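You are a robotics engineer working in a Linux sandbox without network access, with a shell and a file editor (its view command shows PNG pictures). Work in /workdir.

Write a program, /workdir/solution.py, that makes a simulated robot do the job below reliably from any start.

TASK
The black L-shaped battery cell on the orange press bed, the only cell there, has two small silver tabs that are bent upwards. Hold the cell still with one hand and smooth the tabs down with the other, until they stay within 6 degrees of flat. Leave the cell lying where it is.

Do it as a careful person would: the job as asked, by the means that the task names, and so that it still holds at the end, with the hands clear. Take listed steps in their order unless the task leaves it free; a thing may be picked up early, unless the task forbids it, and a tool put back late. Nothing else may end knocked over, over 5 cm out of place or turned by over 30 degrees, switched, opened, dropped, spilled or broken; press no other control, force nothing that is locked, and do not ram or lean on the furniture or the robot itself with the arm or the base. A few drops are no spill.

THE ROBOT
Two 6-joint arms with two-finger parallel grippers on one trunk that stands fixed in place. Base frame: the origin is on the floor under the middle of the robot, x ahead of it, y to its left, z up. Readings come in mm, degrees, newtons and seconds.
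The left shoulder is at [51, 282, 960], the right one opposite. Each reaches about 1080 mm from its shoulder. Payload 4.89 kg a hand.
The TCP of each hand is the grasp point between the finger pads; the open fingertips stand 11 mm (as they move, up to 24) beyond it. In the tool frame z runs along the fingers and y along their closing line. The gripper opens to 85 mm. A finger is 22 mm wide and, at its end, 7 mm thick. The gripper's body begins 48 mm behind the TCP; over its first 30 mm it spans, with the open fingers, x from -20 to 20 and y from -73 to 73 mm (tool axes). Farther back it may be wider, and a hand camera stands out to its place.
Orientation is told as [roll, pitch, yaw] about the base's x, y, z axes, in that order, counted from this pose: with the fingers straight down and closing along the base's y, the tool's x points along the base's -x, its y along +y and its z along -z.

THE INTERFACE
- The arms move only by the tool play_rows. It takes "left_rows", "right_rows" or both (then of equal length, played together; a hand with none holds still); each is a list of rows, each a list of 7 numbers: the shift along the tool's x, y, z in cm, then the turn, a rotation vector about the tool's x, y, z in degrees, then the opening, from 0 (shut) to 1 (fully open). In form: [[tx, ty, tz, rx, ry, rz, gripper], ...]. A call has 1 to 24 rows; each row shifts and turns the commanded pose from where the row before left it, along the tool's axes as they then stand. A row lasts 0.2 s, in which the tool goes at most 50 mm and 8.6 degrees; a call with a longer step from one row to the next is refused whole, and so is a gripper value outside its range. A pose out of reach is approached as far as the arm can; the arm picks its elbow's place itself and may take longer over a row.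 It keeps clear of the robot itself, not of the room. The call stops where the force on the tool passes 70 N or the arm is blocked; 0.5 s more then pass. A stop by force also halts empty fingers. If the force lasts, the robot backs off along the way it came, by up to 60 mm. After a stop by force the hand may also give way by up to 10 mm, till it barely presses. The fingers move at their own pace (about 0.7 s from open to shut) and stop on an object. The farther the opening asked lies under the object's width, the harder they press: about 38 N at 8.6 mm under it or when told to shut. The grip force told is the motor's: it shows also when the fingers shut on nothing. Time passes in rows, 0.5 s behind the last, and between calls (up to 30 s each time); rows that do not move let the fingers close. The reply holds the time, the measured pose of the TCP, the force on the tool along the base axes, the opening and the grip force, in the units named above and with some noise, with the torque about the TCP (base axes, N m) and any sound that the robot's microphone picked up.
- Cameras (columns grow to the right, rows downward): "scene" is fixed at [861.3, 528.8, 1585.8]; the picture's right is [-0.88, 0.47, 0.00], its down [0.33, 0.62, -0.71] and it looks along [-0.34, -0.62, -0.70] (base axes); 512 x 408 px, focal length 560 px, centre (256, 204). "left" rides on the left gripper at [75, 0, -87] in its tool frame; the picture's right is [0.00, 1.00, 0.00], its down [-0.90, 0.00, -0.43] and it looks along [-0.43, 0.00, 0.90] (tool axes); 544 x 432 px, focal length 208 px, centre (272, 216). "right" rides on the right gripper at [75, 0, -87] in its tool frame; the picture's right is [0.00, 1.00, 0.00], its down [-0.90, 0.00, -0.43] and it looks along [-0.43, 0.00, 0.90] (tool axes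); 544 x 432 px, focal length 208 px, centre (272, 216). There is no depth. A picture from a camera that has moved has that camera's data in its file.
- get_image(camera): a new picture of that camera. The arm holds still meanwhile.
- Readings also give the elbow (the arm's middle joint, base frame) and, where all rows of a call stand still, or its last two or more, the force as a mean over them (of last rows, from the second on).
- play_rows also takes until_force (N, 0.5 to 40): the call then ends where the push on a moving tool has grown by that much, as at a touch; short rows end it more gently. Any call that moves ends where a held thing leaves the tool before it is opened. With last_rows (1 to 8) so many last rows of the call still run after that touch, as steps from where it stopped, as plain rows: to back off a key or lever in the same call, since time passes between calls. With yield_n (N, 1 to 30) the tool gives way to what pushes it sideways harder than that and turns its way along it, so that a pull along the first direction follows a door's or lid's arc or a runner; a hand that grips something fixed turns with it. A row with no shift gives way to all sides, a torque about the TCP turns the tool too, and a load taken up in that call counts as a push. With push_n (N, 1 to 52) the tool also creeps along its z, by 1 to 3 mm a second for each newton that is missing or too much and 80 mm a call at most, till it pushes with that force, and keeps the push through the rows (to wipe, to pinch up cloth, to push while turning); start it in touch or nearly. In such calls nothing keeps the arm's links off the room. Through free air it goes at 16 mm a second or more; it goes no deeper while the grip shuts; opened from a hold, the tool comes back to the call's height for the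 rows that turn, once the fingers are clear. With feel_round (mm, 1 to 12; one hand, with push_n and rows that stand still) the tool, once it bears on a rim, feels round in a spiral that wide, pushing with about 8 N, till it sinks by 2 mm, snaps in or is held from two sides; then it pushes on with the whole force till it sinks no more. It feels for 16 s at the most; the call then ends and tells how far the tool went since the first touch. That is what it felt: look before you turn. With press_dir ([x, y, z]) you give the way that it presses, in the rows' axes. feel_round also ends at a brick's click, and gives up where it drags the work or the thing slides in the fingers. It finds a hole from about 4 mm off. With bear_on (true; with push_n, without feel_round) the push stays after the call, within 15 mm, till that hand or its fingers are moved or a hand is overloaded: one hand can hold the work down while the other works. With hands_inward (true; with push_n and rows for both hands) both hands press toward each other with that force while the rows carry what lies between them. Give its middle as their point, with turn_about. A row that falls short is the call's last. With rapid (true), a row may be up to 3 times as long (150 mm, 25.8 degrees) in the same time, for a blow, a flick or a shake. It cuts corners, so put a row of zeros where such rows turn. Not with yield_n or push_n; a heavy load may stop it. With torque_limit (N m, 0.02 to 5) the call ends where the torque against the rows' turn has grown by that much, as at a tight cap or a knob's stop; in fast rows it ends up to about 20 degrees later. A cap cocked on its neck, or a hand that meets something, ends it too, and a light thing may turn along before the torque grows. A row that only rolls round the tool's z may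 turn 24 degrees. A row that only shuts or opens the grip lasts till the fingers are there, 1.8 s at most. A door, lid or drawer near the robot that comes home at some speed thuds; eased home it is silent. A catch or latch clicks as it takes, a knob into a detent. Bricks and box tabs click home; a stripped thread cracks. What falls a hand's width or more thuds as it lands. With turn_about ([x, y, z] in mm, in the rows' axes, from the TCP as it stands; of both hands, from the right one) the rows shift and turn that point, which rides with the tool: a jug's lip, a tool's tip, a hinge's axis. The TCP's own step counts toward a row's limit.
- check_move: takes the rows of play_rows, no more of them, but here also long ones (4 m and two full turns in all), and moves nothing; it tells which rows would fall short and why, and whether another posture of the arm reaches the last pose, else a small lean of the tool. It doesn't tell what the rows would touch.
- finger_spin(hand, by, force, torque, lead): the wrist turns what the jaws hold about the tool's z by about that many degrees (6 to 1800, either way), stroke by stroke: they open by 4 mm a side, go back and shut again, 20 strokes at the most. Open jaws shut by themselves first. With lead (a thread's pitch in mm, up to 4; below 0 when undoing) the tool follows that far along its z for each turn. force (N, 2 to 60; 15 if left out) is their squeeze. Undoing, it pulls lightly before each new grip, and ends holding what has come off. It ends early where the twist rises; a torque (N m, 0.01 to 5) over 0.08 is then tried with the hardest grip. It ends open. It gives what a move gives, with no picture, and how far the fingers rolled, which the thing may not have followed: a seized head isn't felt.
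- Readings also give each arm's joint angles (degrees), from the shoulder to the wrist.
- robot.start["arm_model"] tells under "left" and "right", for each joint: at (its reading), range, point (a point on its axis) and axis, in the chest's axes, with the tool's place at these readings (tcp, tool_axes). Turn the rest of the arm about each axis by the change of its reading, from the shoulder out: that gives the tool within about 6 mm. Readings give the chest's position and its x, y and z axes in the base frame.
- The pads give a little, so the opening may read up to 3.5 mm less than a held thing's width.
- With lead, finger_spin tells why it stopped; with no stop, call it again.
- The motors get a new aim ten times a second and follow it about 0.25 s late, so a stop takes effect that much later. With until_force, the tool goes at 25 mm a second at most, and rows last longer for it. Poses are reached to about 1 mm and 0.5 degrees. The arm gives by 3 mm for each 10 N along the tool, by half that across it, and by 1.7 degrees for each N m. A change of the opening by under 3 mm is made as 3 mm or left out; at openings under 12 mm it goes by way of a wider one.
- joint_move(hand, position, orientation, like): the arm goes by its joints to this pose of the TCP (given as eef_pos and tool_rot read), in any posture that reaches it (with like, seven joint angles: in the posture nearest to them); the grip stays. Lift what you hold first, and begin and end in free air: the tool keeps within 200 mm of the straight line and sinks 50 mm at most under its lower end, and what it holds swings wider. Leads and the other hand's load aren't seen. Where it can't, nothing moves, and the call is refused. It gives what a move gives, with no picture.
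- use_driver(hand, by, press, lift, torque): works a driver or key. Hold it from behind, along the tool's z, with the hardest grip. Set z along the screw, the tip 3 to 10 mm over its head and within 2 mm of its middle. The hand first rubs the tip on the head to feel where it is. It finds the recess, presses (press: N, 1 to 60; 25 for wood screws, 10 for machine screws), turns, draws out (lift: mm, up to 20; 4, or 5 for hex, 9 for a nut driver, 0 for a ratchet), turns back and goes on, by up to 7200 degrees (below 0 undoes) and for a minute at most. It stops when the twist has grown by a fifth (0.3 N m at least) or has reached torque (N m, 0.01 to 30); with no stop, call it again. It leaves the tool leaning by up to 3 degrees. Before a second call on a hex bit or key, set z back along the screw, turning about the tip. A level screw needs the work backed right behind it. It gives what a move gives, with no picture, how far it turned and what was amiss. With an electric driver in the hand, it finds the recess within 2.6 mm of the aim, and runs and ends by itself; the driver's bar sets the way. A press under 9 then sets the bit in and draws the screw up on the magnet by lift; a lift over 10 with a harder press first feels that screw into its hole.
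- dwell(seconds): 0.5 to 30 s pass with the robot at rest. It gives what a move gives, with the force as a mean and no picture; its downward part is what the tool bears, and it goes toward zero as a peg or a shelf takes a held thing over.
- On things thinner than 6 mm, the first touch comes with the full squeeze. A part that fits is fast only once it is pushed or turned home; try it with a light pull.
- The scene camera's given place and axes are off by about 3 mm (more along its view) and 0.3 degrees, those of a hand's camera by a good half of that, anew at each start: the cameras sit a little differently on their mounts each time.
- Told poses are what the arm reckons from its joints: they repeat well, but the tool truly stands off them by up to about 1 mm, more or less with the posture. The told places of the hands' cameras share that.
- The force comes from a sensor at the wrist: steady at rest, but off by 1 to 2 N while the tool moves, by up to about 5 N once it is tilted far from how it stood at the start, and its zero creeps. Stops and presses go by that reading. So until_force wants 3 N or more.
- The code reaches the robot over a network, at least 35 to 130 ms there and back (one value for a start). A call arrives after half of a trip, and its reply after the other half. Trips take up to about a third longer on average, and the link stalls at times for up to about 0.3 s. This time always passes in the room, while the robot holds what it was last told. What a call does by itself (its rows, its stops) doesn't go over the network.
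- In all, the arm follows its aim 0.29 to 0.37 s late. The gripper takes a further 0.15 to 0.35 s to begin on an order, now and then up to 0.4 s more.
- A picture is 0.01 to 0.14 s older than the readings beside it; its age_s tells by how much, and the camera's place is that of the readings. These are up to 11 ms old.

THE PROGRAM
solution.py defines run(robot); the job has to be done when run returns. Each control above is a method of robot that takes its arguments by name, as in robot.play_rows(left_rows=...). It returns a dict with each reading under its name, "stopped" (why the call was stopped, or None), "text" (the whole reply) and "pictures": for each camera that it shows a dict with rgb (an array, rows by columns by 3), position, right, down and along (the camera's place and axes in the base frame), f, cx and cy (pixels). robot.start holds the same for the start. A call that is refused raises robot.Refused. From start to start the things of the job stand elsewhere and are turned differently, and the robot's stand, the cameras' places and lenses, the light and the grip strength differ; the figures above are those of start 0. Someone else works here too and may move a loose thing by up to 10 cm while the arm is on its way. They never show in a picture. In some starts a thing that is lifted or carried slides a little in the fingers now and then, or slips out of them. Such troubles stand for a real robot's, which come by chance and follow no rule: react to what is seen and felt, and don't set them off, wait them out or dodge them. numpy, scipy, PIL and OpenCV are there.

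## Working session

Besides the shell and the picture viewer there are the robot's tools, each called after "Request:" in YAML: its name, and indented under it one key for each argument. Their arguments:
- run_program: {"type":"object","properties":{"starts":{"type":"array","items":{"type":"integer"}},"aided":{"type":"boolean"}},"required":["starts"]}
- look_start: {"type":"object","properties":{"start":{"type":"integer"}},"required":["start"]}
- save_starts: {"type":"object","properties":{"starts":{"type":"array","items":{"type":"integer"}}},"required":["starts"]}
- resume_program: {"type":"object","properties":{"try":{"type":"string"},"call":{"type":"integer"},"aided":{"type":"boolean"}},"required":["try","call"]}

Start 0 reads:
time: 0.0
left_eef_pos: [497.3, 256.3, 1139.5]
left_tool_rot: [0.0, 0.1, -0.2]
left_force: [0.0, 0.0, 0.0]
left_moment: [0.0, 0.0, 0.0]
left_finger_gap: 85.2
left_gripper_force: 0.0
left_joint angles: [3.8, -6.0, 0.0, 96.2, 90.1, 90.0, 3.7]
left_elbow: [15.0, 416.0, 1383.0]
right_eef_pos: [527.1, -188.8, 1142.1]
right_tool_rot: [0.0, 0.0, 0.0]
right_force: [0.0, 0.0, 0.0]
right_moment: [0.0, 0.0, 0.0]
right_finger_gap: 85.2
right_gripper_force: 0.0
right_joint angles: [11.4, 1.6, 0.0, 88.5, 90.1, 90.0, 11.4]
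right_elbow: [69.9, -411.2, 1385.0]
chest position: [-0.1, -0.1, 960.0]
chest axes: [[1.0, -0.0002, 0.0], [0.0002, 1.0, 0.0], [0.0, 0.0, 1.0]]
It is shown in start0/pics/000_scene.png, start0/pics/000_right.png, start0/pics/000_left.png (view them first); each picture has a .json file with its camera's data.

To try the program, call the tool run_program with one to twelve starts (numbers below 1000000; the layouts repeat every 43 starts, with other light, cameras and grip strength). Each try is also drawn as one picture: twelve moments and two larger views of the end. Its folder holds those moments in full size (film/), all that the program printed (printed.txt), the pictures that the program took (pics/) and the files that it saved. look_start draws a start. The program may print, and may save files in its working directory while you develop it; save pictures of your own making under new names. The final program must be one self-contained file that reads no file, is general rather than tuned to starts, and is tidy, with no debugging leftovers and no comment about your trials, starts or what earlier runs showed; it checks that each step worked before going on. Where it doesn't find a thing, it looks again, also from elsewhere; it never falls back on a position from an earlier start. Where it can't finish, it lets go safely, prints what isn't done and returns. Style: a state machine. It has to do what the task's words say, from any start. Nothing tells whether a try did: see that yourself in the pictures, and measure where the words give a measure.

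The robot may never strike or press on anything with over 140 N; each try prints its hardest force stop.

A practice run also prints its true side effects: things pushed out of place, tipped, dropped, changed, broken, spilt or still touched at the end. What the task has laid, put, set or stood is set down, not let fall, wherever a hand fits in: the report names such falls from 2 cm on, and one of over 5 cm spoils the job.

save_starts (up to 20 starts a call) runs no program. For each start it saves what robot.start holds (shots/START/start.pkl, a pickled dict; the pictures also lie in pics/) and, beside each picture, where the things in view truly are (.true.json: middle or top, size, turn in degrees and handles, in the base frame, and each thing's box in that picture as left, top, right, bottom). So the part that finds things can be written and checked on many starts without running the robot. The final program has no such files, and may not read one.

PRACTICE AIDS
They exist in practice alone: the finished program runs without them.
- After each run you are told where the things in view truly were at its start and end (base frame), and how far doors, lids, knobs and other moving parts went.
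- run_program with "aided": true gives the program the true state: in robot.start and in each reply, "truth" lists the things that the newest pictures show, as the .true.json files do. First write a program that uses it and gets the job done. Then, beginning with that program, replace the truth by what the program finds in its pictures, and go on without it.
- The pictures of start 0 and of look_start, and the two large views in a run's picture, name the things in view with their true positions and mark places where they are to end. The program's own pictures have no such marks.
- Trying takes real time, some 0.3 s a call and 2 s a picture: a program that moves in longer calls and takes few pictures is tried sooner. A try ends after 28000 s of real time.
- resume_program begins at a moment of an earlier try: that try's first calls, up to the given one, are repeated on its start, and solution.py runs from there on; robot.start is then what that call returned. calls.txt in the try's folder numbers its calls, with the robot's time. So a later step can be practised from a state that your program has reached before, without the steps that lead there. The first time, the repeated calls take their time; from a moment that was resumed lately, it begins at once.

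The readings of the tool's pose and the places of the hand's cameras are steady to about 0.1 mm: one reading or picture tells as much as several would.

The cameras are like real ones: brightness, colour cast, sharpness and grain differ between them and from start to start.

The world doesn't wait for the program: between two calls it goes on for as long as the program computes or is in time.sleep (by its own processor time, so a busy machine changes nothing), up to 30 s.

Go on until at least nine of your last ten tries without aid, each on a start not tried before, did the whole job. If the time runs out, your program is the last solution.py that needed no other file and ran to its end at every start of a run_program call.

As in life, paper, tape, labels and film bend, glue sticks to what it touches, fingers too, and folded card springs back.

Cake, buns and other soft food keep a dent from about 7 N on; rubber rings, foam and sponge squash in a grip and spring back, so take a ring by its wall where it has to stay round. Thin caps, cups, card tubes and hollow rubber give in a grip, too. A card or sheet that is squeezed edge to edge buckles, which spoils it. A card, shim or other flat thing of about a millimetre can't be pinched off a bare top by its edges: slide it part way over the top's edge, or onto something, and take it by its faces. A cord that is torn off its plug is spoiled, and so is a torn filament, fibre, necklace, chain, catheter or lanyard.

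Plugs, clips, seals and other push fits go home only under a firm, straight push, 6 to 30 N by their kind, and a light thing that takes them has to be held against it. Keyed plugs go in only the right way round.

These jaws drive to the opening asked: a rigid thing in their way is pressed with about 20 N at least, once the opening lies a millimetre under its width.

```bash
cd /workdir; ls -laR . | head -50; cat start0/pics/*.json; nproc; python3 -c "import cv2, numpy, scipy; print(cv2.__version__, numpy.__version__, scipy.__version__)"
```

```text
.:
total 16
drwxr-xr-x  4 agent agent 4096 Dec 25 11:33 .
drwxr-xr-x 22 root  root  4096 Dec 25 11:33 ..
drwxr-xr-x  2 agent agent 4096 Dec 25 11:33 pics
drwxr-xr-x  3 agent agent 4096 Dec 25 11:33 start0

./pics:
total 8
drwxr-xr-x 2 agent agent 4096 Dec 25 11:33 .
drwxr-xr-x 4 agent agent 4096 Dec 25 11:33 ..

./start0:
total 12
drwxr-xr-x 3 agent agent 4096 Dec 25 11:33 .
drwxr-xr-x 4 agent agent 4096 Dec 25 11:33 ..
drwxr-xr-x 2 agent agent 4096 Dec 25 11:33 pics

./start0/pics:
total 1004
drwxr-xr-x 2 agent agent   4096 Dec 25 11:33 .
drwxr-xr-x 3 agent agent   4096 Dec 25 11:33 ..
-rw-r--r-- 1 agent agent    195 Jan  1  1970 000_left.json
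-rw-r--r-- 1 agent agent 353685 Jan  1  1970 000_left.png
-rw-r--r-- 1 agent agent    194 Jan  1  1970 000_right.json
-rw-r--r-- 1 agent agent 345941 Jan  1  1970 000_right.png
-rw-r--r-- 1 agent agent    195 Jan  1  1970 000_scene.json
-rw-r--r-- 1 agent agent 300070 Jan  1  1970 000_scene.png
{"position": [421.8, 256.9, 1227.1], "right": [0.0035, 1.0, -0.0006], "down": [0.9029, -0.0029, 0.4299], "along": [0.4299, -0.0021, -0.9029], "f": 208.0, "cx": 272.0, "cy": 216.0, "age_s": 0.029}{"position": [451.8, -189.2, 1228.3], "right": [0.0012, 1.0, -0.0006], "down": [0.9024, -0.0008, 0.431], "along": [0.431, -0.0011, -0.9024], "f": 208.0, "cx": 272.0, "cy": 216.0, "age_s": 0.018}{"position": [861.3, 528.8, 1585.8], "right": [-0.8805, 0.474, 0.0], "down": [0.3341, 0.6206, -0.7094], "along": [-0.3363, -0.6246, -0.7048], "f": 560.5, "cx": 256.0, "cy": 204.0, "age_s": 0.038}2
4.12.0 2.3.5 1.16.1
```

View /workdir/start0/pics/000_scene.png

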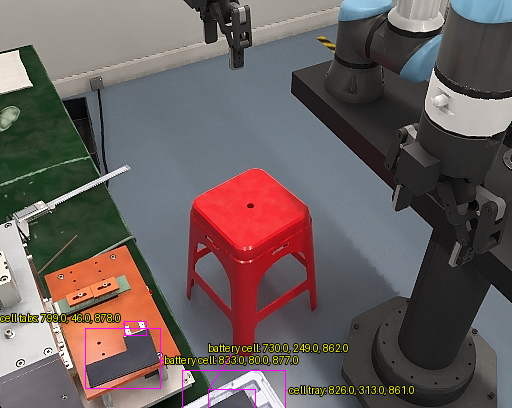

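View /workdir/start0/pics/000_right.png

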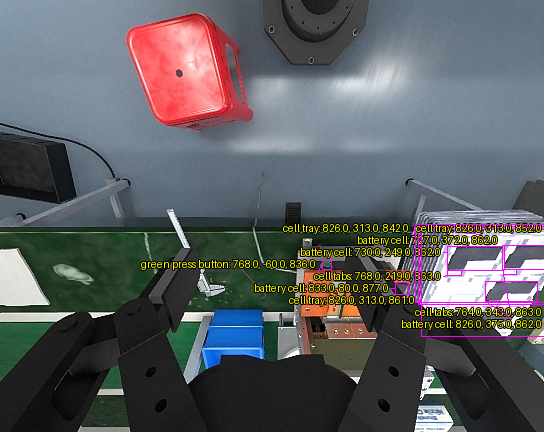

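View /workdir/start0/pics/000_left.png

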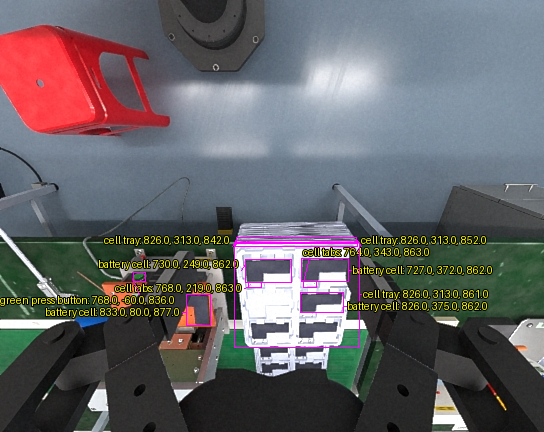

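Request:
save_starts:
  starts: [0,1,2,3,4,5,6,7,8,9,10,11,12,13,14,15,16,17,18,19]

```text
shots/0: start.pkl, pics/000_scene.true.json, pics/000_right.true.json, pics/000_left.true.json
shots/1: start.pkl, pics/000_scene.true.json, pics/000_right.true.json, pics/000_left.true.json
shots/2: start.pkl, pics/000_scene.true.json, pics/000_right.true.json, pics/000_left.true.json
shots/3: start.pkl, pics/000_scene.true.json, pics/000_right.true.json, pics/000_left.true.json
shots/4: start.pkl, pics/000_scene.true.json, pics/000_right.true.json, pics/000_left.true.json
shots/5: start.pkl, pics/000_scene.true.json, pics/000_right.true.json, pics/000_left.true.json
shots/6: start.pkl, pics/000_scene.true.json, pics/000_right.true.json, pics/000_left.true.json
shots/7: start.pkl, pics/000_scene.true.json, pics/000_right.true.json, pics/000_left.true.json
shots/8: start.pkl, pics/000_scene.true.json, pics/000_right.true.json, pics/000_left.true.json
shots/9: start.pkl, pics/000_scene.true.json, pics/000_right.true.json, pics/000_left.true.json
shots/10: start.pkl, pics/000_scene.true.json, pics/000_right.true.json, pics/000_left.true.json
shots/11: start.pkl, pics/000_scene.true.json, pics/000_right.true.json, pics/000_left.true.json
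shots/12: start.pkl, pics/000_scene.true.json, pics/000_right.true.json, pics/000_left.true.json
shots/13: start.pkl, pics/000_scene.true.json, pics/000_right.true.json, pics/000_left.true.json
shots/14: start.pkl, pics/000_scene.true.json, pics/000_right.true.json, pics/000_left.true.json
shots/15: start.pkl, pics/000_scene.true.json, pics/000_right.true.json, pics/000_left.true.json
shots/16: start.pkl, pics/000_scene.true.json, pics/000_right.true.json, pics/000_left.true.json
shots/17: start.pkl, pics/000_scene.true.json, pics/000_right.true.json, pics/000_left.true.json
shots/18: start.pkl, pics/000_scene.true.json, pics/000_right.true.json, pics/000_left.true.json
shots/19: start.pkl, pics/000_scene.true.json, pics/000_right.true.json, pics/000_left.true.json
```

```bash
cd /workdir; ls -R shots/0; for c in scene left; do echo; cat shots/0/pics/000_$c.true.json; done; python3 -c "
import pickle
s=pickle.load(open('shots/0/start.pkl','rb'))
for k,v in s.items():
    if k=='pictures':
        for c,p in v.items(): print(c,{a:(b if a!='rgb' else b.shape) for a,b in p.items()})
    else: print(k,repr(v))
"
```

```text
shots/0:
pics
start.pkl

shots/0/pics:
000_left.json
000_left.png
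000_left.true.json
000_right.json
000_right.png
000_right.true.json
000_scene.json
000_scene.png
000_scene.true.json

{"time_s": 0.0, "things": [{"name": "battery cell", "centre": [833.0, 80.0, 877.0], "size": [98.0, 61.0, 4.0], "yaw": 175.0, "tilt": 0, "foot_top_z": [875.0, 879.0], "box": [85, 328, 160, 388]}, {"name": "cell tabs", "centre": [799.0, 46.0, 878.0], "moves": "turns", "axis": [-1.0, 0.09, 0.0], "pivot": [830.0, 49.0, 876.0], "now": 18.0, "shut_open": [0.0, 20.0], "box": [124, 321, 146, 335]}, {"name": "battery cell", "centre": [730.0, 249.0, 862.0], "size": [98.0, 61.0, 4.0], "yaw": -89.0, "tilt": 0, "foot_top_z": [860.0, 864.0], "box": [208, 389, 255, 408]}, {"name": "battery cell", "centre": [727.0, 372.0, 862.0], "size": [98.0, 61.0, 4.0], "yaw": -89.0, "tilt": 0, "foot_top_z": [860.0, 864.0]}, {"name": "cell tabs", "centre": [768.0, 219.0, 863.0], "moves": "turns", "axis": [0.03, -1.0, 0.0], "pivot": [760.0, 249.0, 861.0], "now": 12.7, "shut_open": [0.0, 20.0]}, {"name": "cell tabs", "centre": [764.0, 343.0, 863.0], "moves": "turns", "axis": [0.03, -1.0, 0.0], "pivot": [757.0, 373.0, 861.0], "now": 17.4, "shut_open": [0.0, 20.0]}, {"name": "green press button", "centre": [768.0, -60.0, 836.0], "handles": [[764.0, -60.0, 836.0]], "moves": "slides", "axis": [1.0, 0.0, 0.0], "now": -0.0, "shut_open": [0.0, 3.0]}, {"name": "cell tray", "centre": [826.0, 313.0, 861.0], "size": [264.0, 330.0, 12.0], "yaw": -89.0, "tilt": 0, "foot_top_z": [855.0, 867.0], "box": [182, 370, 285, 408]}, {"name": "battery cell", "centre": [826.0, 375.0, 862.0], "size": [98.0, 61.0, 4.0], "yaw": -88.0, "tilt": 0, "foot_top_z": [860.0, 864.0]}, {"name": "cell tray", "centre": [826.0, 313.0, 852.0], "size": [264.0, 330.0, 12.0], "yaw": -89.0, "tilt": 0, "foot_top_z": [845.0, 858.0]},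 {"name": "cell tray", "centre": [826.0, 313.0, 842.0], "size": [264.0, 330.0, 12.0], "yaw": -89.0, "tilt": 0, "foot_top_z": [836.0, 848.0]}]}
{"time_s": 0.0, "things": [{"name": "battery cell", "centre": [833.0, 80.0, 877.0], "size": [98.0, 61.0, 4.0], "yaw": 175.0, "tilt": 0, "foot_top_z": [875.0, 879.0], "box": [186, 294, 210, 325]}, {"name": "cell tabs", "centre": [799.0, 46.0, 878.0], "moves": "turns", "axis": [-1.0, 0.09, 0.0], "pivot": [830.0, 49.0, 876.0], "now": 18.0, "shut_open": [0.0, 20.0]}, {"name": "battery cell", "centre": [730.0, 249.0, 862.0], "size": [98.0, 61.0, 4.0], "yaw": -89.0, "tilt": 0, "foot_top_z": [860.0, 864.0], "box": [245, 259, 291, 282]}, {"name": "battery cell", "centre": [727.0, 372.0, 862.0], "size": [98.0, 61.0, 4.0], "yaw": -89.0, "tilt": 0, "foot_top_z": [860.0, 864.0], "box": [301, 258, 348, 281]}, {"name": "cell tabs", "centre": [768.0, 219.0, 863.0], "moves": "turns", "axis": [0.03, -1.0, 0.0], "pivot": [760.0, 249.0, 861.0], "now": 12.7, "shut_open": [0.0, 20.0], "box": [248, 282, 261, 287]}, {"name": "cell tabs", "centre": [764.0, 343.0, 863.0], "moves": "turns", "axis": [0.03, -1.0, 0.0], "pivot": [757.0, 373.0, 861.0], "now": 17.4, "shut_open": [0.0, 20.0], "box": [303, 281, 316, 287]}, {"name": "green press button", "centre": [768.0, -60.0, 836.0], "handles": [[764.0, -60.0, 836.0]], "moves": "slides", "axis": [1.0, 0.0, 0.0], "now": -0.0, "shut_open": [0.0, 3.0], "box": [133, 272, 145, 281]}, {"name": "cell tray", "centre": [826.0, 313.0, 861.0], "size": [264.0, 330.0, 12.0], "yaw": -89.0, "tilt": 0, "foot_top_z": [855.0, 867.0], "box": [234, 242, 359, 347]}, {"name": "battery cell", "centre": [826.0, 375.0, 862.0], "size": [98.0, 61.0, 4.0], "yaw": -88.0, "tilt": 0, "foot_top_z": [860.0, 864.0], "box": [300, 292, 343, 312]},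 {"name": "cell tray", "centre": [826.0, 313.0, 852.0], "size": [264.0, 330.0, 12.0], "yaw": -89.0, "tilt": 0, "foot_top_z": [845.0, 858.0], "box": [235, 240, 357, 246]}, {"name": "cell tray", "centre": [826.0, 313.0, 842.0], "size": [264.0, 330.0, 12.0], "yaw": -89.0, "tilt": 0, "foot_top_z": [836.0, 848.0], "box": [236, 237, 356, 243]}]}stopped None
text 'time: 0.0\nleft_eef_pos: [497.3, 256.3, 1139.5]\nleft_tool_rot: [0.0, 0.1, -0.2]\nleft_force: [0.0, 0.0, 0.0]\nleft_moment: [0.0, 0.0, 0.0]\nleft_finger_gap: 85.2\nleft_gripper_force: 0.0\nleft_joint angles: [3.8, -6.0, 0.0, 96.2, 90.1, 90.0, 3.7]\nleft_elbow: [15.0, 416.0, 1383.0]\nright_eef_pos: [527.1, -188.8, 1142.1]\nright_tool_rot: [0.0, 0.0, 0.0]\nright_force: [0.0, 0.0, 0.0]\nright_moment: [0.0, 0.0, 0.0]\nright_finger_gap: 85.2\nright_gripper_force: 0.0\nright_joint angles: [11.4, 1.6, 0.0, 88.5, 90.1, 90.0, 11.4]\nright_elbow: [69.9, -411.2, 1385.0]\nchest position: [-0.1, -0.1, 960.0]\nchest axes: [[1.0, -0.0002, 0.0], [0.0002, 1.0, 0.0], [0.0, 0.0, 1.0]]'
time 0.0
left_eef_pos [497.3, 256.3, 1139.5]
left_tool_rot [0.0, 0.1, -0.2]
left_force [0.0, 0.0, 0.0]
left_moment [0.0, 0.0, 0.0]
left_finger_gap 85.2
left_gripper_force 0.0
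left_joint angles [3.8, -6.0, 0.0, 96.2, 90.1, 90.0, 3.7]
left_elbow [15.0, 416.0, 1383.0]
right_eef_pos [527.1, -188.8, 1142.1]
right_tool_rot [0.0, 0.0, 0.0]
right_force [0.0, 0.0, 0.0]
right_moment [0.0, 0.0, 0.0]
right_finger_gap 85.2
right_gripper_force 0.0
right_joint angles [11.4, 1.6, 0.0, 88.5, 90.1, 90.0, 11.4]
right_elbow [69.9, -411.2, 1385.0]
chest position [-0.1, -0.1, 960.0]
chest axes [[1.0, -0.0002, 0.0], [0.0002, 1.0, 0.0], [0.0, 0.0, 1.0]]
scene {'position': array([ 861.3,  528.8, 1585.8]), 'right': array([-0.8805,  0.474 ,  0.    ]), 'down': array([ 0.3341,  0.6206, -0.7094]), 'along': array([-0.3363, -0.6246, -0.7048]), 'f': 560.5, 'cx': 256.0, 'cy': 204.0, 'age_s': 0.038, 'rgb': (408, 512, 3)}
right {'position': array([ 451.8, -189.2, 1228.3]), 'right': array([ 1.2e-03,  1.0e+00, -6.0e-04]), 'down': array([ 9.024e-01, -8.000e-04,  4.310e-01]), 'along': array([ 0.431 , -0.0011, -0.9024]), 'f': 208.0, 'cx': 272.0, 'cy': 216.0, 'age_s': 0.018, 'rgb': (432, 544, 3)}
left {'position': array([ 421.8,  256.9, 1227.1]), 'right': array([ 3.5e-03,  1.0e+00, -6.0e-04]), 'down': array([ 0.9029, -0.0029,  0.4299]), 'along': array([ 0.4299, -0.0021, -0.9029]), 'f': 208.0, 'cx': 272.0, 'cy': 216.0, 'age_s': 0.029, 'rgb': (432, 544, 3)}
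arm_model {'left': {'at': [3.83, -6.01, 0.0, 96.16, 90.09, 90.02, 3.69], 'range': [[-170.0, 170.0], [-95.0, 112.0], [0.0, 0.0], [2.0, 164.0], [-66.0, 273.0], [-170.0, 170.0], [-175.0, 175.0]], 'point': [[60.0, 420.0, 0.0], [50.8, 282.3, 0.0], [50.8, 282.3, 0.0], [15.1, 416.0, 422.7], [406.2, 389.8, 421.6], [397.8, 263.1, 421.6], [497.4, 256.4, 321.5]], 'axis': [[0.0, 0.0, -1.0], [0.0668, 0.9978, 0.0], [0.0, 0.0, 0.0], [0.0668, 0.9978, 0.0], [-0.0668, -0.9978, 0.0], [0.9978, -0.0668, -0.001], [0.001, -0.0004, 1.0]], 'slides': [False, False, False, False, False, False, False], 'tcp': [497.3, 256.5, 179.5], 'tool_axes': [[-1.0, 0.0025, 0.001], [0.0025, 1.0, 0.0004], [-0.001, 0.0004, -1.0]]}, 'right': {'at': [11.43, 1.59, 0.0, 88.51, 90.12, 89.98, 11.43], 'range': [[-170.0, 170.0], [-95.0, 112.0], [0.0, 0.0], [2.0, 164.0], [-66.0, 273.0], [-170.0, 170.0], [-175.0, 175.0]], 'point': [[60.0, -420.0, 0.0], [32.6, -284.7, 0.0], [32.6, -284.7, 0.0], [70.2, -410.8, 424.8], [454.4, -333.1, 424.1], [429.2, -208.6, 424.1], [527.3, -188.7, 324.2]], 'axis': [[0.0, 0.0, 1.0], [-0.1982, 0.9802, 0.0], [0.0, 0.0, 0.0], [-0.1982, 0.9802, 0.0], [0.1982, -0.9802, 0.0], [-0.9802, -0.1982, -0.0003], [0.0002, 0.0005, -1.0]], 'slides': [False, False, False, False, False, False, False], 'tcp': [527.3, -188.7, 182.1], 'tool_axes': [[-1.0, 0.0, -0.0002], [0.0, 1.0, 0.0005], [0.0002, 0.0005, -1.0]]}}
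```

Request:
save_starts:
  starts: [20,21,22,23,24,25,26,27,28,29,30,31,32,33,34,35,36,37,38,39]

```text
shots/20: start.pkl, pics/000_scene.true.json, pics/000_right.true.json, pics/000_left.true.json
shots/21: start.pkl, pics/000_scene.true.json, pics/000_right.true.json, pics/000_left.true.json
shots/22: start.pkl, pics/000_scene.true.json, pics/000_right.true.json, pics/000_left.true.json
shots/23: start.pkl, pics/000_scene.true.json, pics/000_right.true.json, pics/000_left.true.json
shots/24: start.pkl, pics/000_scene.true.json, pics/000_right.true.json, pics/000_left.true.json
shots/25: start.pkl, pics/000_scene.true.json, pics/000_right.true.json, pics/000_left.true.json
shots/26: start.pkl, pics/000_scene.true.json, pics/000_right.true.json, pics/000_left.true.json
shots/27: start.pkl, pics/000_scene.true.json, pics/000_right.true.json, pics/000_left.true.json
shots/28: start.pkl, pics/000_scene.true.json, pics/000_right.true.json, pics/000_left.true.json
shots/29: start.pkl, pics/000_scene.true.json, pics/000_right.true.json, pics/000_left.true.json
shots/30: start.pkl, pics/000_scene.true.json, pics/000_right.true.json, pics/000_left.true.json
shots/31: start.pkl, pics/000_scene.true.json, pics/000_right.true.json, pics/000_left.true.json
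shots/32: start.pkl, pics/000_scene.true.json, pics/000_right.true.json, pics/000_left.true.json
shots/33: start.pkl, pics/000_scene.true.json, pics/000_right.true.json, pics/000_left.true.json
shots/34: start.pkl, pics/000_scene.true.json, pics/000_right.true.json, pics/000_left.true.json
shots/35: start.pkl, pics/000_scene.true.json, pics/000_right.true.json, pics/000_left.true.json
shots/36: start.pkl, pics/000_scene.true.json, pics/000_right.true.json, pics/000_left.true.json
shots/37: start.pkl, pics/000_scene.true.json, pics/000_right.true.json, pics/000_left.true.json
shots/38: start.pkl, pics/000_scene.true.json, pics/000_right.true.json, pics/000_left.true.json
shots/39: start.pkl, pics/000_scene.true.json, pics/000_right.true.json, pics/000_left.true.json
```

Request:
save_starts:
  starts: [40,41,42,43,44,45]

```text
shots/40: start.pkl, pics/000_scene.true.json, pics/000_right.true.json, pics/000_left.true.json
shots/41: start.pkl, pics/000_scene.true.json, pics/000_right.true.json, pics/000_left.true.json
shots/42: start.pkl, pics/000_scene.true.json, pics/000_right.true.json, pics/000_left.true.json
shots/43: start.pkl, pics/000_scene.true.json, pics/000_right.true.json, pics/000_left.true.json
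shots/44: start.pkl, pics/000_scene.true.json, pics/000_right.true.json, pics/000_left.true.json
shots/45: start.pkl, pics/000_scene.true.json, pics/000_right.true.json, pics/000_left.true.json
```

```bash
cd /workdir; cat > tab.py <<'E'
import json,pickle,glob,os
import numpy as np
for s in sorted(int(x) for x in os.listdir('shots')):
    st=pickle.load(open(f'shots/{s}/start.pkl','rb'))
    th=json.load(open(f'shots/{s}/pics/000_scene.true.json'))['things']
    c=[t for t in th if t['name']=='battery cell']
    c=max(c,key=lambda t:t['centre'][2])
    tb=max([t for t in th if t['name']=='cell tabs'],key=lambda t:t['centre'][2])
    b=[t for t in th if 'button' in t['name']]
    print(s,c['centre'],c['size'],c['yaw'],c.get('box'),'tab',tb['centre'],tb['pivot'],tb['now'],[x['centre'] for x in b],st['scene']['position'] if 'scene' in st else st['pictures']['scene']['position'],st['left_eef_pos'],st['right_eef_pos'], st['chest position'])
E
python3 tab.py
```

```text
0 [833.0, 80.0, 877.0] [98.0, 61.0, 4.0] 175.0 [85, 328, 160, 388] tab [799.0, 46.0, 878.0] [830.0, 49.0, 876.0] 18.0 [[768.0, -60.0, 836.0]] [ 861.3  528.8 1585.8] [497.3, 256.3, 1139.5] [527.1, -188.8, 1142.1] [-0.1, -0.1, 960.0]
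1 [862.0, 55.0, 877.0] [98.0, 61.0, 4.0] 94.0 [361, 279, 409, 337] tab [823.0, 83.0, 878.0] [831.0, 53.0, 876.0] 18.0 [[768.0, -60.0, 836.0], [771.0, -8.0, 836.0]] [ 750.4 -463.2 1546.8] [519.2, 288.8, 1106.4] [541.5, -144.7, 1122.4] [0.1, 0.1, 959.9]
2 [757.0, -70.0, 877.0] [98.0, 61.0, 4.0] 94.0 [127, 213, 184, 271] tab [718.0, -42.0, 878.0] [726.0, -72.0, 876.0] 18.0 [[718.0, -160.0, 836.0]] [ 761.5  395.6 1646.2] [560.7, 244.5, 1142.2] [642.0, -348.7, 1106.6] [0.2, 0.2, 960.1]
3 [755.0, -6.0, 877.0] [98.0, 61.0, 4.0] 83.0 [99, 305, 166, 367] tab [722.0, 29.0, 878.0] [724.0, -2.0, 876.0] 18.0 [[718.0, -110.0, 836.0]] [ 888.5  422.5 1615. ] [533.7, 294.8, 1156.8] [575.8, -188.0, 1145.0] [0.0, -0.2, 960.0]
4 [749.0, 31.0, 877.0] [98.0, 61.0, 4.0] -32.0 [161, 308, 240, 348] tab [795.0, 47.0, 878.0] [766.0, 58.0, 876.0] 18.0 [] [ 782.9  510.9 1544.6] [609.2, 246.8, 1097.7] [579.6, -250.3, 1157.4] [-0.0, -0.0, 960.0]
5 [584.0, 11.0, 877.0] [98.0, 61.0, 4.0] -68.0 [204, 251, 257, 311] tab [630.0, -4.0, 878.0] [613.0, 22.0, 876.0] 18.0 [] [ 143.6  323.5 1533.6] [517.0, 216.8, 1091.2] [495.6, -261.7, 1099.8] [-0.3, 0.0, 960.0]
6 [788.0, -29.0, 877.0] [98.0, 61.0, 4.0] 58.0 [321, 277, 385, 336] tab [773.0, 17.0, 878.0] [762.0, -13.0, 876.0] 18.0 [[718.0, -160.0, 836.0], [721.0, -108.0, 836.0]] [ 817.3 -591.9 1461.7] [522.2, 203.0, 1108.4] [593.6, -237.7, 1086.4] [-0.1, 0.1, 960.2]
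7 [770.0, 40.0, 877.0] [98.0, 61.0, 4.0] -154.0 [113, 253, 182, 314] tab [759.0, -7.0, 878.0] [783.0, 12.0, 876.0] 18.0 [[718.0, -60.0, 836.0]] [ 719.1  540.3 1574.3] [497.2, 259.0, 1134.5] [574.2, -172.9, 1147.9] [0.0, 0.0, 960.1]
8 [746.0, -9.0, 877.0] [98.0, 61.0, 4.0] -73.0 [304, 275, 350, 328] tab [790.0, -28.0, 878.0] [776.0, 0.0, 876.0] 18.0 [[718.0, -110.0, 836.0]] [ 913.9 -582.2 1427.6] [645.9, 263.7, 1096.9] [648.8, -303.9, 1062.4] [0.0, -0.1, 959.9]
9 [764.0, -44.0, 877.0] [98.0, 61.0, 4.0] -72.0 [325, 275, 369, 335] tab [809.0, -62.0, 878.0] [793.0, -35.0, 876.0] 18.0 [[718.0, -160.0, 836.0]] [ 897.9 -560.5 1543.9] [528.5, 184.1, 1105.1] [601.6, -331.6, 1155.4] [0.1, 0.0, 960.0]
10 [763.0, 72.0, 877.0] [98.0, 61.0, 4.0] 81.0 [329, 240, 381, 312] tab [731.0, 108.0, 878.0] [733.0, 77.0, 876.0] 18.0 [] [ 771.8 -296.9 1620.6] [651.5, 398.8, 1067.5] [543.8, -137.8, 1093.9] [0.1, 0.0, 960.0]
11 [791.0, 30.0, 877.0] [98.0, 61.0, 4.0] -172.0 [333, 299, 409, 333] tab [766.0, -11.0, 878.0] [795.0, 0.0, 876.0] 18.0 [[718.0, -110.0, 836.0], [721.0, -58.0, 836.0]] [ 854.8 -562.7 1378.9] [546.5, 285.1, 1135.7] [536.7, -161.8, 1139.6] [-0.0, 0.1, 960.0]
12 [754.0, 1.0, 877.0] [98.0, 61.0, 4.0] 54.0 [341, 270, 406, 320] tab [742.0, 47.0, 878.0] [729.0, 19.0, 876.0] 18.0 [] [ 774.7 -629.7 1416.7] [555.9, 249.3, 1083.6] [500.2, -251.6, 1099.4] [0.2, -0.0, 960.1]
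13 [766.0, -15.0, 877.0] [98.0, 61.0, 4.0] 139.0 [289, 303, 334, 330] tab [718.0, -23.0, 878.0] [746.0, -38.0, 876.0] 18.0 [[718.0, -110.0, 836.0]] [1113.9 -467.4 1400.8] [576.5, 184.2, 1118.8] [554.0, -310.9, 1095.7] [-0.1, -0.0, 960.3]
14 [837.0, 9.0, 877.0] [98.0, 61.0, 4.0] 112.0 [315, 288, 373, 345] tab [791.0, 24.0, 878.0] [808.0, -3.0, 876.0] 18.0 [[768.0, -110.0, 836.0], [771.0, -58.0, 836.0]] [ 779.2 -497.6 1617.2] [570.0, 269.0, 1147.6] [622.9, -266.3, 1114.1] [-0.0, 0.2, 960.2]
15 [708.0, -53.0, 877.0] [98.0, 61.0, 4.0] 90.0 [314, 229, 356, 289] tab [671.0, -22.0, 878.0] [677.0, -53.0, 876.0] 18.0 [] [ 701.1 -525.8 1608.3] [513.1, 225.4, 1089.2] [554.6, -329.2, 1163.3] [-0.0, 0.1, 960.1]
16 [797.0, 48.0, 877.0] [98.0, 61.0, 4.0] 145.0 [127, 307, 203, 341] tab [750.0, 35.0, 879.0] [779.0, 23.0, 877.0] 18.0 [] [ 798.1  705.3 1460.4] [580.5, 327.4, 1066.5] [524.6, -197.3, 1162.9] [0.1, -0.1, 960.2]
17 [771.0, -3.0, 877.0] [98.0, 61.0, 4.0] -85.0 [294, 268, 340, 333] tab [811.0, -31.0, 878.0] [802.0, -1.0, 876.0] 18.0 [[718.0, -110.0, 836.0]] [ 841.2 -448.6 1595.8] [537.1, 162.3, 1140.7] [649.2, -254.9, 1094.2] [0.0, 0.2, 959.9]
18 [771.0, -58.0, 877.0] [98.0, 61.0, 4.0] 7.0 [318, 257, 386, 297] tab [797.0, -18.0, 878.0] [767.0, -28.0, 876.0] 18.0 [[718.0, -160.0, 836.0], [721.0, -108.0, 836.0]] [ 732.3 -478.9 1601.4] [542.1, 142.9, 1123.6] [510.1, -232.6, 1149.1] [0.1, 0.1, 960.2]
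19 [842.0, -10.0, 877.0] [98.0, 61.0, 4.0] 178.0 [116, 321, 191, 387] tab [810.0, -46.0, 878.0] [841.0, -41.0, 876.0] 18.0 [[768.0, -160.0, 836.0]] [ 846.5  326.9 1635.8] [586.6, 170.6, 1075.0] [594.3, -344.5, 1058.1] [0.0, -0.1, 960.2]
20 [400.0, -25.0, 877.0] [98.0, 61.0, 4.0] 152.0 [255, 221, 304, 241] tab [355.0, -43.0, 878.0] [385.0, -52.0, 876.0] 18.0 [] [ 238.4 -998.  1674.8] [524.4, 198.1, 1121.2] [514.1, -315.2, 1108.9] [0.3, -0.0, 960.0]
21 [756.0, -5.0, 877.0] [98.0, 61.0, 4.0] 31.0 [299, 252, 361, 305] tab [763.0, 42.0, 878.0] [740.0, 21.0, 876.0] 18.0 [] [ 630.7 -537.1 1585. ] [591.1, 248.1, 1096.1] [499.4, -254.9, 1155.1] [-0.2, -0.0, 960.0]
22 [785.0, 10.0, 877.0] [98.0, 61.0, 4.0] 162.0 [321, 290, 401, 340] tab [744.0, -16.0, 878.0] [775.0, -19.0, 876.0] 18.0 [[718.0, -110.0, 836.0], [721.0, -58.0, 836.0]] [ 890.9 -549.4 1479.3] [520.6, 208.2, 1103.9] [603.0, -247.3, 1101.0] [-0.0, -0.1, 960.0]
23 [744.0, -51.0, 877.0] [98.0, 61.0, 4.0] -175.0 [138, 274, 213, 345] tab [717.0, -91.0, 878.0] [747.0, -82.0, 876.0] 18.0 [[718.0, -160.0, 836.0], [721.0, -108.0, 836.0]] [ 778.9  280.2 1591.4] [546.0, 126.7, 1089.2] [603.6, -308.3, 1113.7] [-0.1, -0.1, 960.2]
24 [705.0, 51.0, 877.0] [98.0, 61.0, 4.0] -22.0 [193, 261, 258, 300] tab [748.0, 73.0, 878.0] [717.0, 79.0, 876.0] 18.0 [[668.0, -60.0, 836.0], [671.0, -8.0, 836.0]] [ 283.3  625.1 1397.8] [614.0, 337.3, 1153.0] [533.6, -172.0, 1101.9] [0.2, -0.1, 960.2]
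25 [797.0, 50.0, 877.0] [98.0, 61.0, 4.0] -168.0 [109, 306, 181, 364] tab [774.0, 7.0, 878.0] [803.0, 20.0, 876.0] 17.8 [[718.0, -60.0, 836.0]] [ 850.5  604.1 1530.2] [576.0, 316.9, 1141.6] [561.9, -212.9, 1142.4] [-0.1, 0.1, 960.1]
26 [757.0, 48.0, 877.0] [98.0, 61.0, 4.0] -139.0 [334, 263, 398, 314] tab [758.0, 0.0, 878.0] [777.0, 25.0, 876.0] 18.0 [] [ 727.8 -472.  1626. ] [508.9, 234.8, 1101.3] [503.4, -246.9, 1155.9] [-0.1, -0.0, 960.0]
27 [762.0, 62.0, 877.0] [98.0, 61.0, 4.0] -126.0 [320, 269, 384, 330] tab [774.0, 15.0, 878.0] [787.0, 44.0, 876.0] 18.0 [[718.0, -60.0, 836.0]] [ 766.6 -438.6 1550.3] [533.7, 293.5, 1084.2] [535.6, -164.0, 1141.5] [0.0, 0.1, 959.9]
28 [728.0, 78.0, 877.0] [98.0, 61.0, 4.0] -31.0 [294, 286, 370, 342] tab [773.0, 94.0, 878.0] [744.0, 104.0, 876.0] 18.0 [[668.0, -60.0, 836.0], [671.0, -8.0, 836.0]] [ 742.7 -398.  1584.4] [497.8, 349.0, 1094.7] [534.9, -168.2, 1119.6] [0.1, 0.0, 960.1]
29 [902.0, -141.0, 877.0] [98.0, 61.0, 4.0] 150.0 [353, 296, 426, 350] tab [857.0, -158.0, 878.0] [887.0, -168.0, 876.0] 18.0 [[868.0, -260.0, 836.0], [871.0, -208.0, 836.0]] [ 792.  -576.4 1678.3] [464.1, 100.5, 1163.8] [507.6, -325.1, 1068.4] [0.0, 0.0, 959.8]
30 [754.0, 54.0, 877.0] [98.0, 61.0, 4.0] 110.0 [315, 278, 362, 333] tab [709.0, 70.0, 878.0] [725.0, 43.0, 876.0] 18.0 [[718.0, -60.0, 836.0], [721.0, -8.0, 836.0]] [ 910.8 -485.7 1392.4] [632.5, 336.0, 1105.7] [647.5, -190.3, 1064.3] [0.1, -0.1, 959.9]
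31 [706.0, -83.0, 877.0] [98.0, 61.0, 4.0] -3.0 [129, 283, 203, 342] tab [739.0, -48.0, 878.0] [707.0, -52.0, 876.0] 18.0 [[668.0, -160.0, 836.0], [671.0, -108.0, 836.0]] [ 832.8  379.4 1508.6] [544.9, 132.2, 1102.5] [509.3, -233.9, 1131.8] [-0.1, 0.2, 960.0]
32 [443.0, 19.0, 877.0] [98.0, 61.0, 4.0] 88.0 [258, 293, 324, 347] tab [407.0, 51.0, 878.0] [412.0, 20.0, 876.0] 18.0 [] [ 120.1 -406.9 1590.4] [589.6, 292.4, 1135.2] [538.1, -157.1, 1057.8] [-0.0, 0.1, 960.0]
33 [745.0, 15.0, 877.0] [98.0, 61.0, 4.0] 68.0 [117, 276, 168, 334] tab [722.0, 57.0, 878.0] [717.0, 27.0, 876.0] 18.0 [[718.0, -110.0, 836.0], [721.0, -58.0, 836.0]] [ 822.1  538.7 1432.6] [514.5, 222.8, 1057.1] [575.5, -168.1, 1066.2] [0.2, 0.0, 960.1]
34 [795.0, -2.0, 877.0] [98.0, 61.0, 4.0] 49.0 [332, 246, 393, 308] tab [787.0, 46.0, 878.0] [772.0, 18.0, 876.0] 17.9 [[718.0, -110.0, 836.0]] [ 695.6 -477.2 1564.9] [638.9, 296.9, 1113.5] [522.7, -201.4, 1076.0] [-0.0, -0.1, 960.2]
35 [732.0, 21.0, 877.0] [98.0, 61.0, 4.0] 171.0 [128, 287, 207, 343] tab [696.0, -11.0, 878.0] [727.0, -10.0, 876.0] 18.0 [[668.0, -110.0, 836.0], [671.0, -58.0, 836.0]] [ 803.7  455.5 1491.5] [529.0, 184.7, 1106.3] [670.3, -278.7, 1055.6] [-0.0, -0.0, 959.9]
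36 [755.0, 31.0, 877.0] [98.0, 61.0, 4.0] -144.0 [155, 310, 205, 375] tab [752.0, -17.0, 878.0] [773.0, 6.0, 876.0] 18.0 [[718.0, -60.0, 836.0], [721.0, -8.0, 836.0]] [1085.4  370.7 1398.7] [578.0, 213.3, 1060.2] [571.8, -200.0, 1064.5] [0.1, 0.0, 960.0]
37 [772.0, -14.0, 877.0] [98.0, 61.0, 4.0] 168.0 [105, 316, 176, 370] tab [734.0, -44.0, 878.0] [766.0, -44.0, 876.0] 18.0 [[718.0, -160.0, 836.0], [721.0, -108.0, 836.0]] [ 823.2  425.  1604.2] [514.8, 222.7, 1103.9] [519.4, -211.6, 1148.2] [-0.2, 0.1, 960.1]
38 [817.0, 57.0, 877.0] [98.0, 61.0, 4.0] -41.0 [334, 274, 405, 326] tab [864.0, 65.0, 878.0] [837.0, 80.0, 876.0] 18.0 [[768.0, -60.0, 836.0]] [ 779.2 -522.8 1560.2] [545.0, 283.6, 1092.7] [513.5, -224.6, 1111.7] [0.0, -0.1, 959.9]
39 [825.0, 53.0, 877.0] [98.0, 61.0, 4.0] 56.0 [342, 268, 398, 333] tab [811.0, 99.0, 878.0] [799.0, 70.0, 876.0] 18.0 [[768.0, -60.0, 836.0]] [ 731.9 -404.2 1633.8] [500.0, 254.0, 1122.1] [531.2, -178.5, 1112.0] [0.0, 0.0, 959.8]
40 [828.0, -22.0, 877.0] [98.0, 61.0, 4.0] 108.0 [102, 288, 183, 343] tab [783.0, -4.0, 878.0] [799.0, -32.0, 876.0] 18.0 [[768.0, -110.0, 836.0], [771.0, -58.0, 836.0]] [ 937.4  398.  1564.1] [535.4, 166.1, 1126.3] [671.4, -229.6, 1062.3] [0.1, -0.2, 960.1]
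41 [802.0, 70.0, 877.0] [98.0, 61.0, 4.0] -53.0 [323, 281, 384, 337] tab [850.0, 68.0, 878.0] [827.0, 88.0, 876.0] 18.0 [[768.0, -60.0, 836.0], [771.0, -8.0, 836.0]] [ 901.9 -474.2 1515.5] [542.5, 343.7, 1091.9] [573.8, -187.5, 1061.4] [0.0, -0.0, 960.1]
42 [769.0, 47.0, 877.0] [98.0, 61.0, 4.0] -157.0 [117, 291, 194, 352] tab [755.0, 1.0, 878.0] [781.0, 18.0, 876.0] 18.0 [[718.0, -60.0, 836.0]] [ 742.   559.5 1462.4] [521.3, 206.4, 1104.4] [524.1, -198.0, 1101.9] [-0.1, -0.2, 960.0]
43 [833.0, 80.0, 877.0] [98.0, 61.0, 4.0] 175.0 [342, 272, 406, 299] tab [799.0, 46.0, 878.0] [830.0, 49.0, 876.0] 18.0 [] [ 667.2 -615.9 1438.1] [620.0, 371.7, 1159.1] [520.8, -207.6, 1143.3] [-0.1, 0.1, 960.1]
44 [862.0, 55.0, 877.0] [98.0, 61.0, 4.0] 94.0 [102, 309, 164, 372] tab [823.0, 83.0, 878.0] [831.0, 53.0, 876.0] 18.0 [[768.0, -60.0, 836.0]] [ 875.2  488.6 1640.8] [567.2, 301.1, 1109.7] [540.4, -149.7, 1135.4] [-0.1, 0.1, 960.0]
45 [757.0, -70.0, 877.0] [98.0, 61.0, 4.0] 94.0 [305, 253, 373, 294] tab [718.0, -42.0, 878.0] [726.0, -72.0, 876.0] 18.0 [[718.0, -160.0, 836.0]] [ 219.8 -448.2 1550. ] [537.2, 160.0, 1079.0] [620.2, -391.5, 1094.7] [0.1, -0.1, 960.1]
```

```bash
cd /workdir; cat > sheet.py <<'E'
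import pickle,sys,cv2,numpy as np
def sheet(ims,cols):
    h=max(i.shape[0] for i in ims);w=max(i.shape[1] for i in ims)
    rows=(len(ims)+cols-1)//cols
    o=np.zeros((rows*h,cols*w,3),np.uint8)
    for k,i in enumerate(ims): o[k//cols*h:k//cols*h+i.shape[0],k%cols*w:k%cols*w+i.shape[1]]=i
    return o
if __name__=='__main__':
    cam=sys.argv[1]; ss=[int(x) for x in sys.argv[3:]]
    ims=[]
    for s in ss:
        st=pickle.load(open(f'shots/{s}/start.pkl','rb'))
        p=st['pictures'][cam] if 'pictures' in st else st[cam]
        i=np.ascontiguousarray(p['rgb'][:,:,::-1]); cv2.putText(i,str(s),(5,25),0,0.8,(0,255,255),2); ims.append(i)
    cv2.imwrite(sys.argv[2],sheet(ims,3))
E
python3 -c "
import pickle
print(pickle.load(open('shots/0/start.pkl','rb')).keys())"
mkdir -p v; python3 sheet.py scene v/a.png 0 1 2 5 13 20 29 32 24
```

```text
dict_keys(['stopped', 'text', 'time', 'left_eef_pos', 'left_tool_rot', 'left_force', 'left_moment', 'left_finger_gap', 'left_gripper_force', 'left_joint angles', 'left_elbow', 'right_eef_pos', 'right_tool_rot', 'right_force', 'right_moment', 'right_finger_gap', 'right_gripper_force', 'right_joint angles', 'right_elbow', 'chest position', 'chest axes', 'pictures', 'arm_model'])
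```

View /workdir/v/a.png

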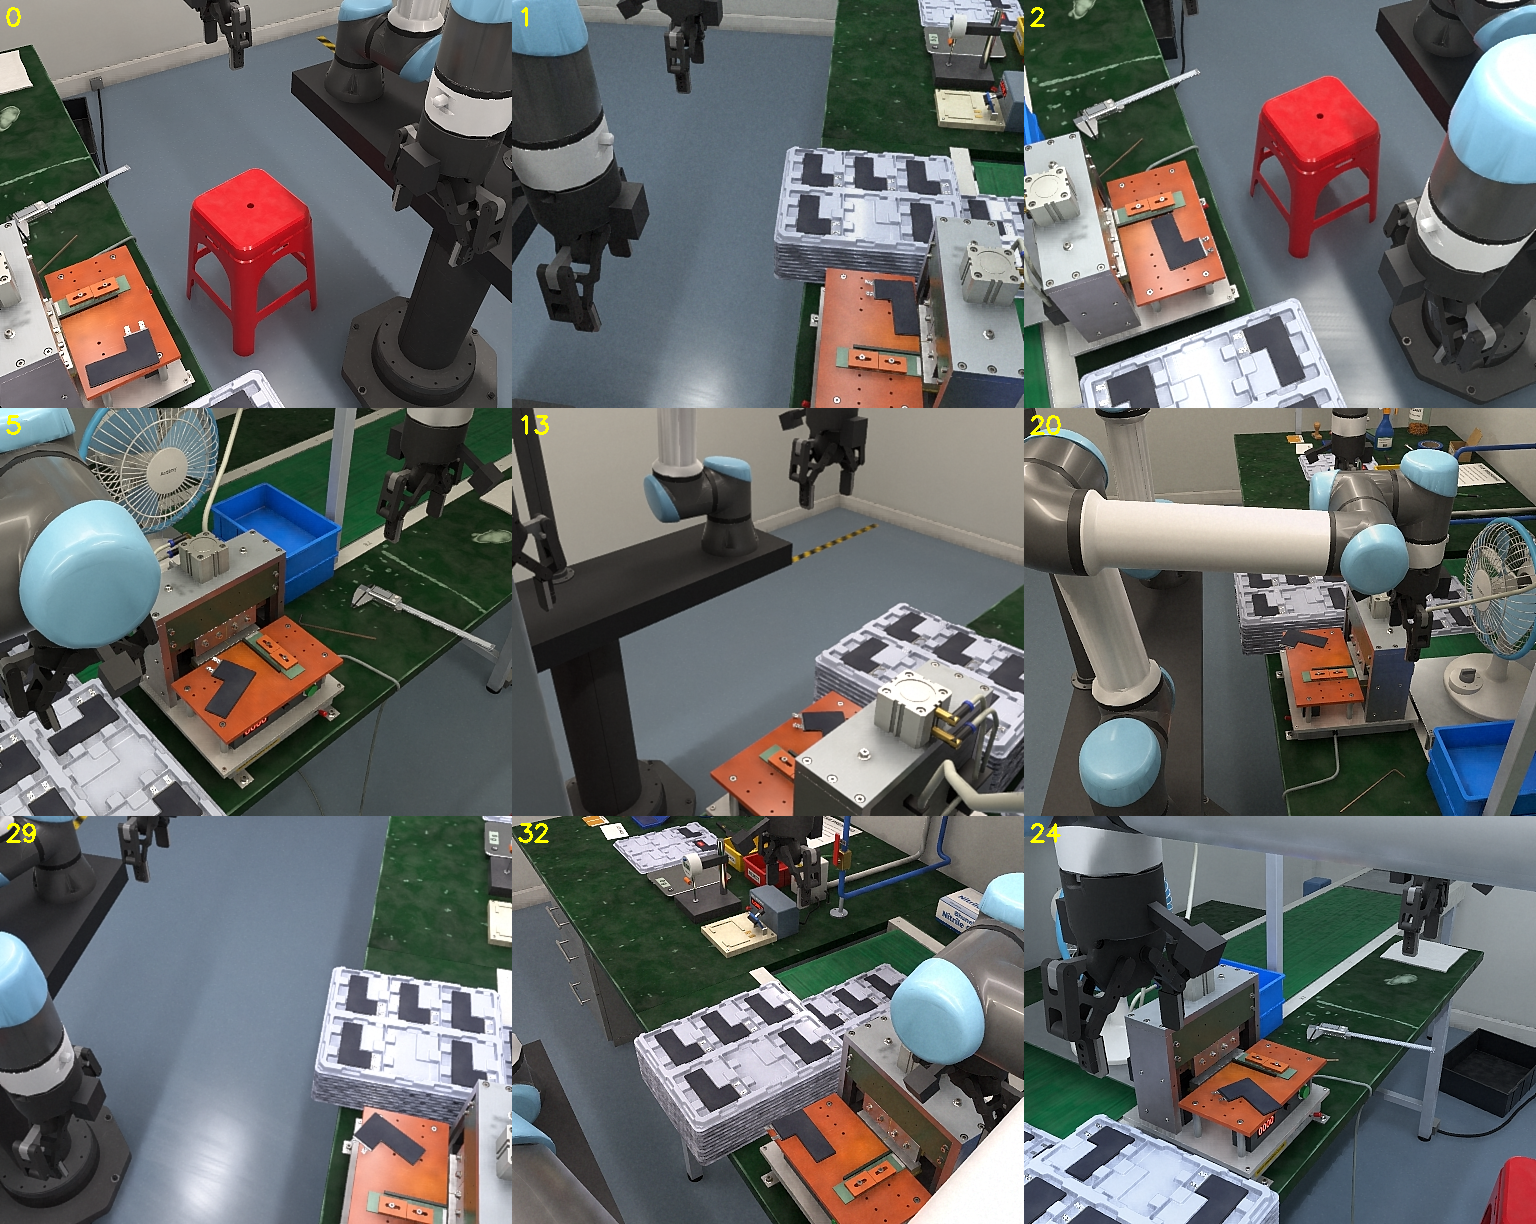

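```bash
cd /workdir; cat > zoom.py <<'E'
import pickle,sys,cv2,numpy as np,json
from sheet import sheet
def proj(p,X):
    d=np.asarray(X,float)-p['position']
    z=d@p['along']
    return np.stack([p['cx']+p['f']*(d@p['right'])/z,p['cy']+p['f']*(d@p['down'])/z],-1)
def truth(s):
    th=json.load(open(f'shots/{s}/pics/000_scene.true.json'))['things']
    c=max([t for t in th if t['name']=='battery cell'],key=lambda t:t['centre'][2])
    tb=max([t for t in th if t['name']=='cell tabs'],key=lambda t:t['centre'][2])
    return c,tb
def load(s): return pickle.load(open(f'shots/{s}/start.pkl','rb'))
if __name__=='__main__':
    ims=[]
    for s in map(int,sys.argv[2:]):
        p=load(s)['pictures']['scene']; c,_=truth(s)
        u,v=proj(p,c['centre'])
        M=np.array([[3,0,380-3*u],[0,3,360-3*v]])
        i=cv2.warpAffine(np.ascontiguousarray(p['rgb'][:,:,::-1]),M,(760,620),flags=cv2.INTER_CUBIC); cv2.putText(i,str(s),(5,25),0,0.8,(0,255,255),2);ims.append(i)
    cv2.imwrite(sys.argv[1],sheet(ims,2))
E
python3 zoom.py v/a.png 5 24 32 45
```

```text
(no output)
```

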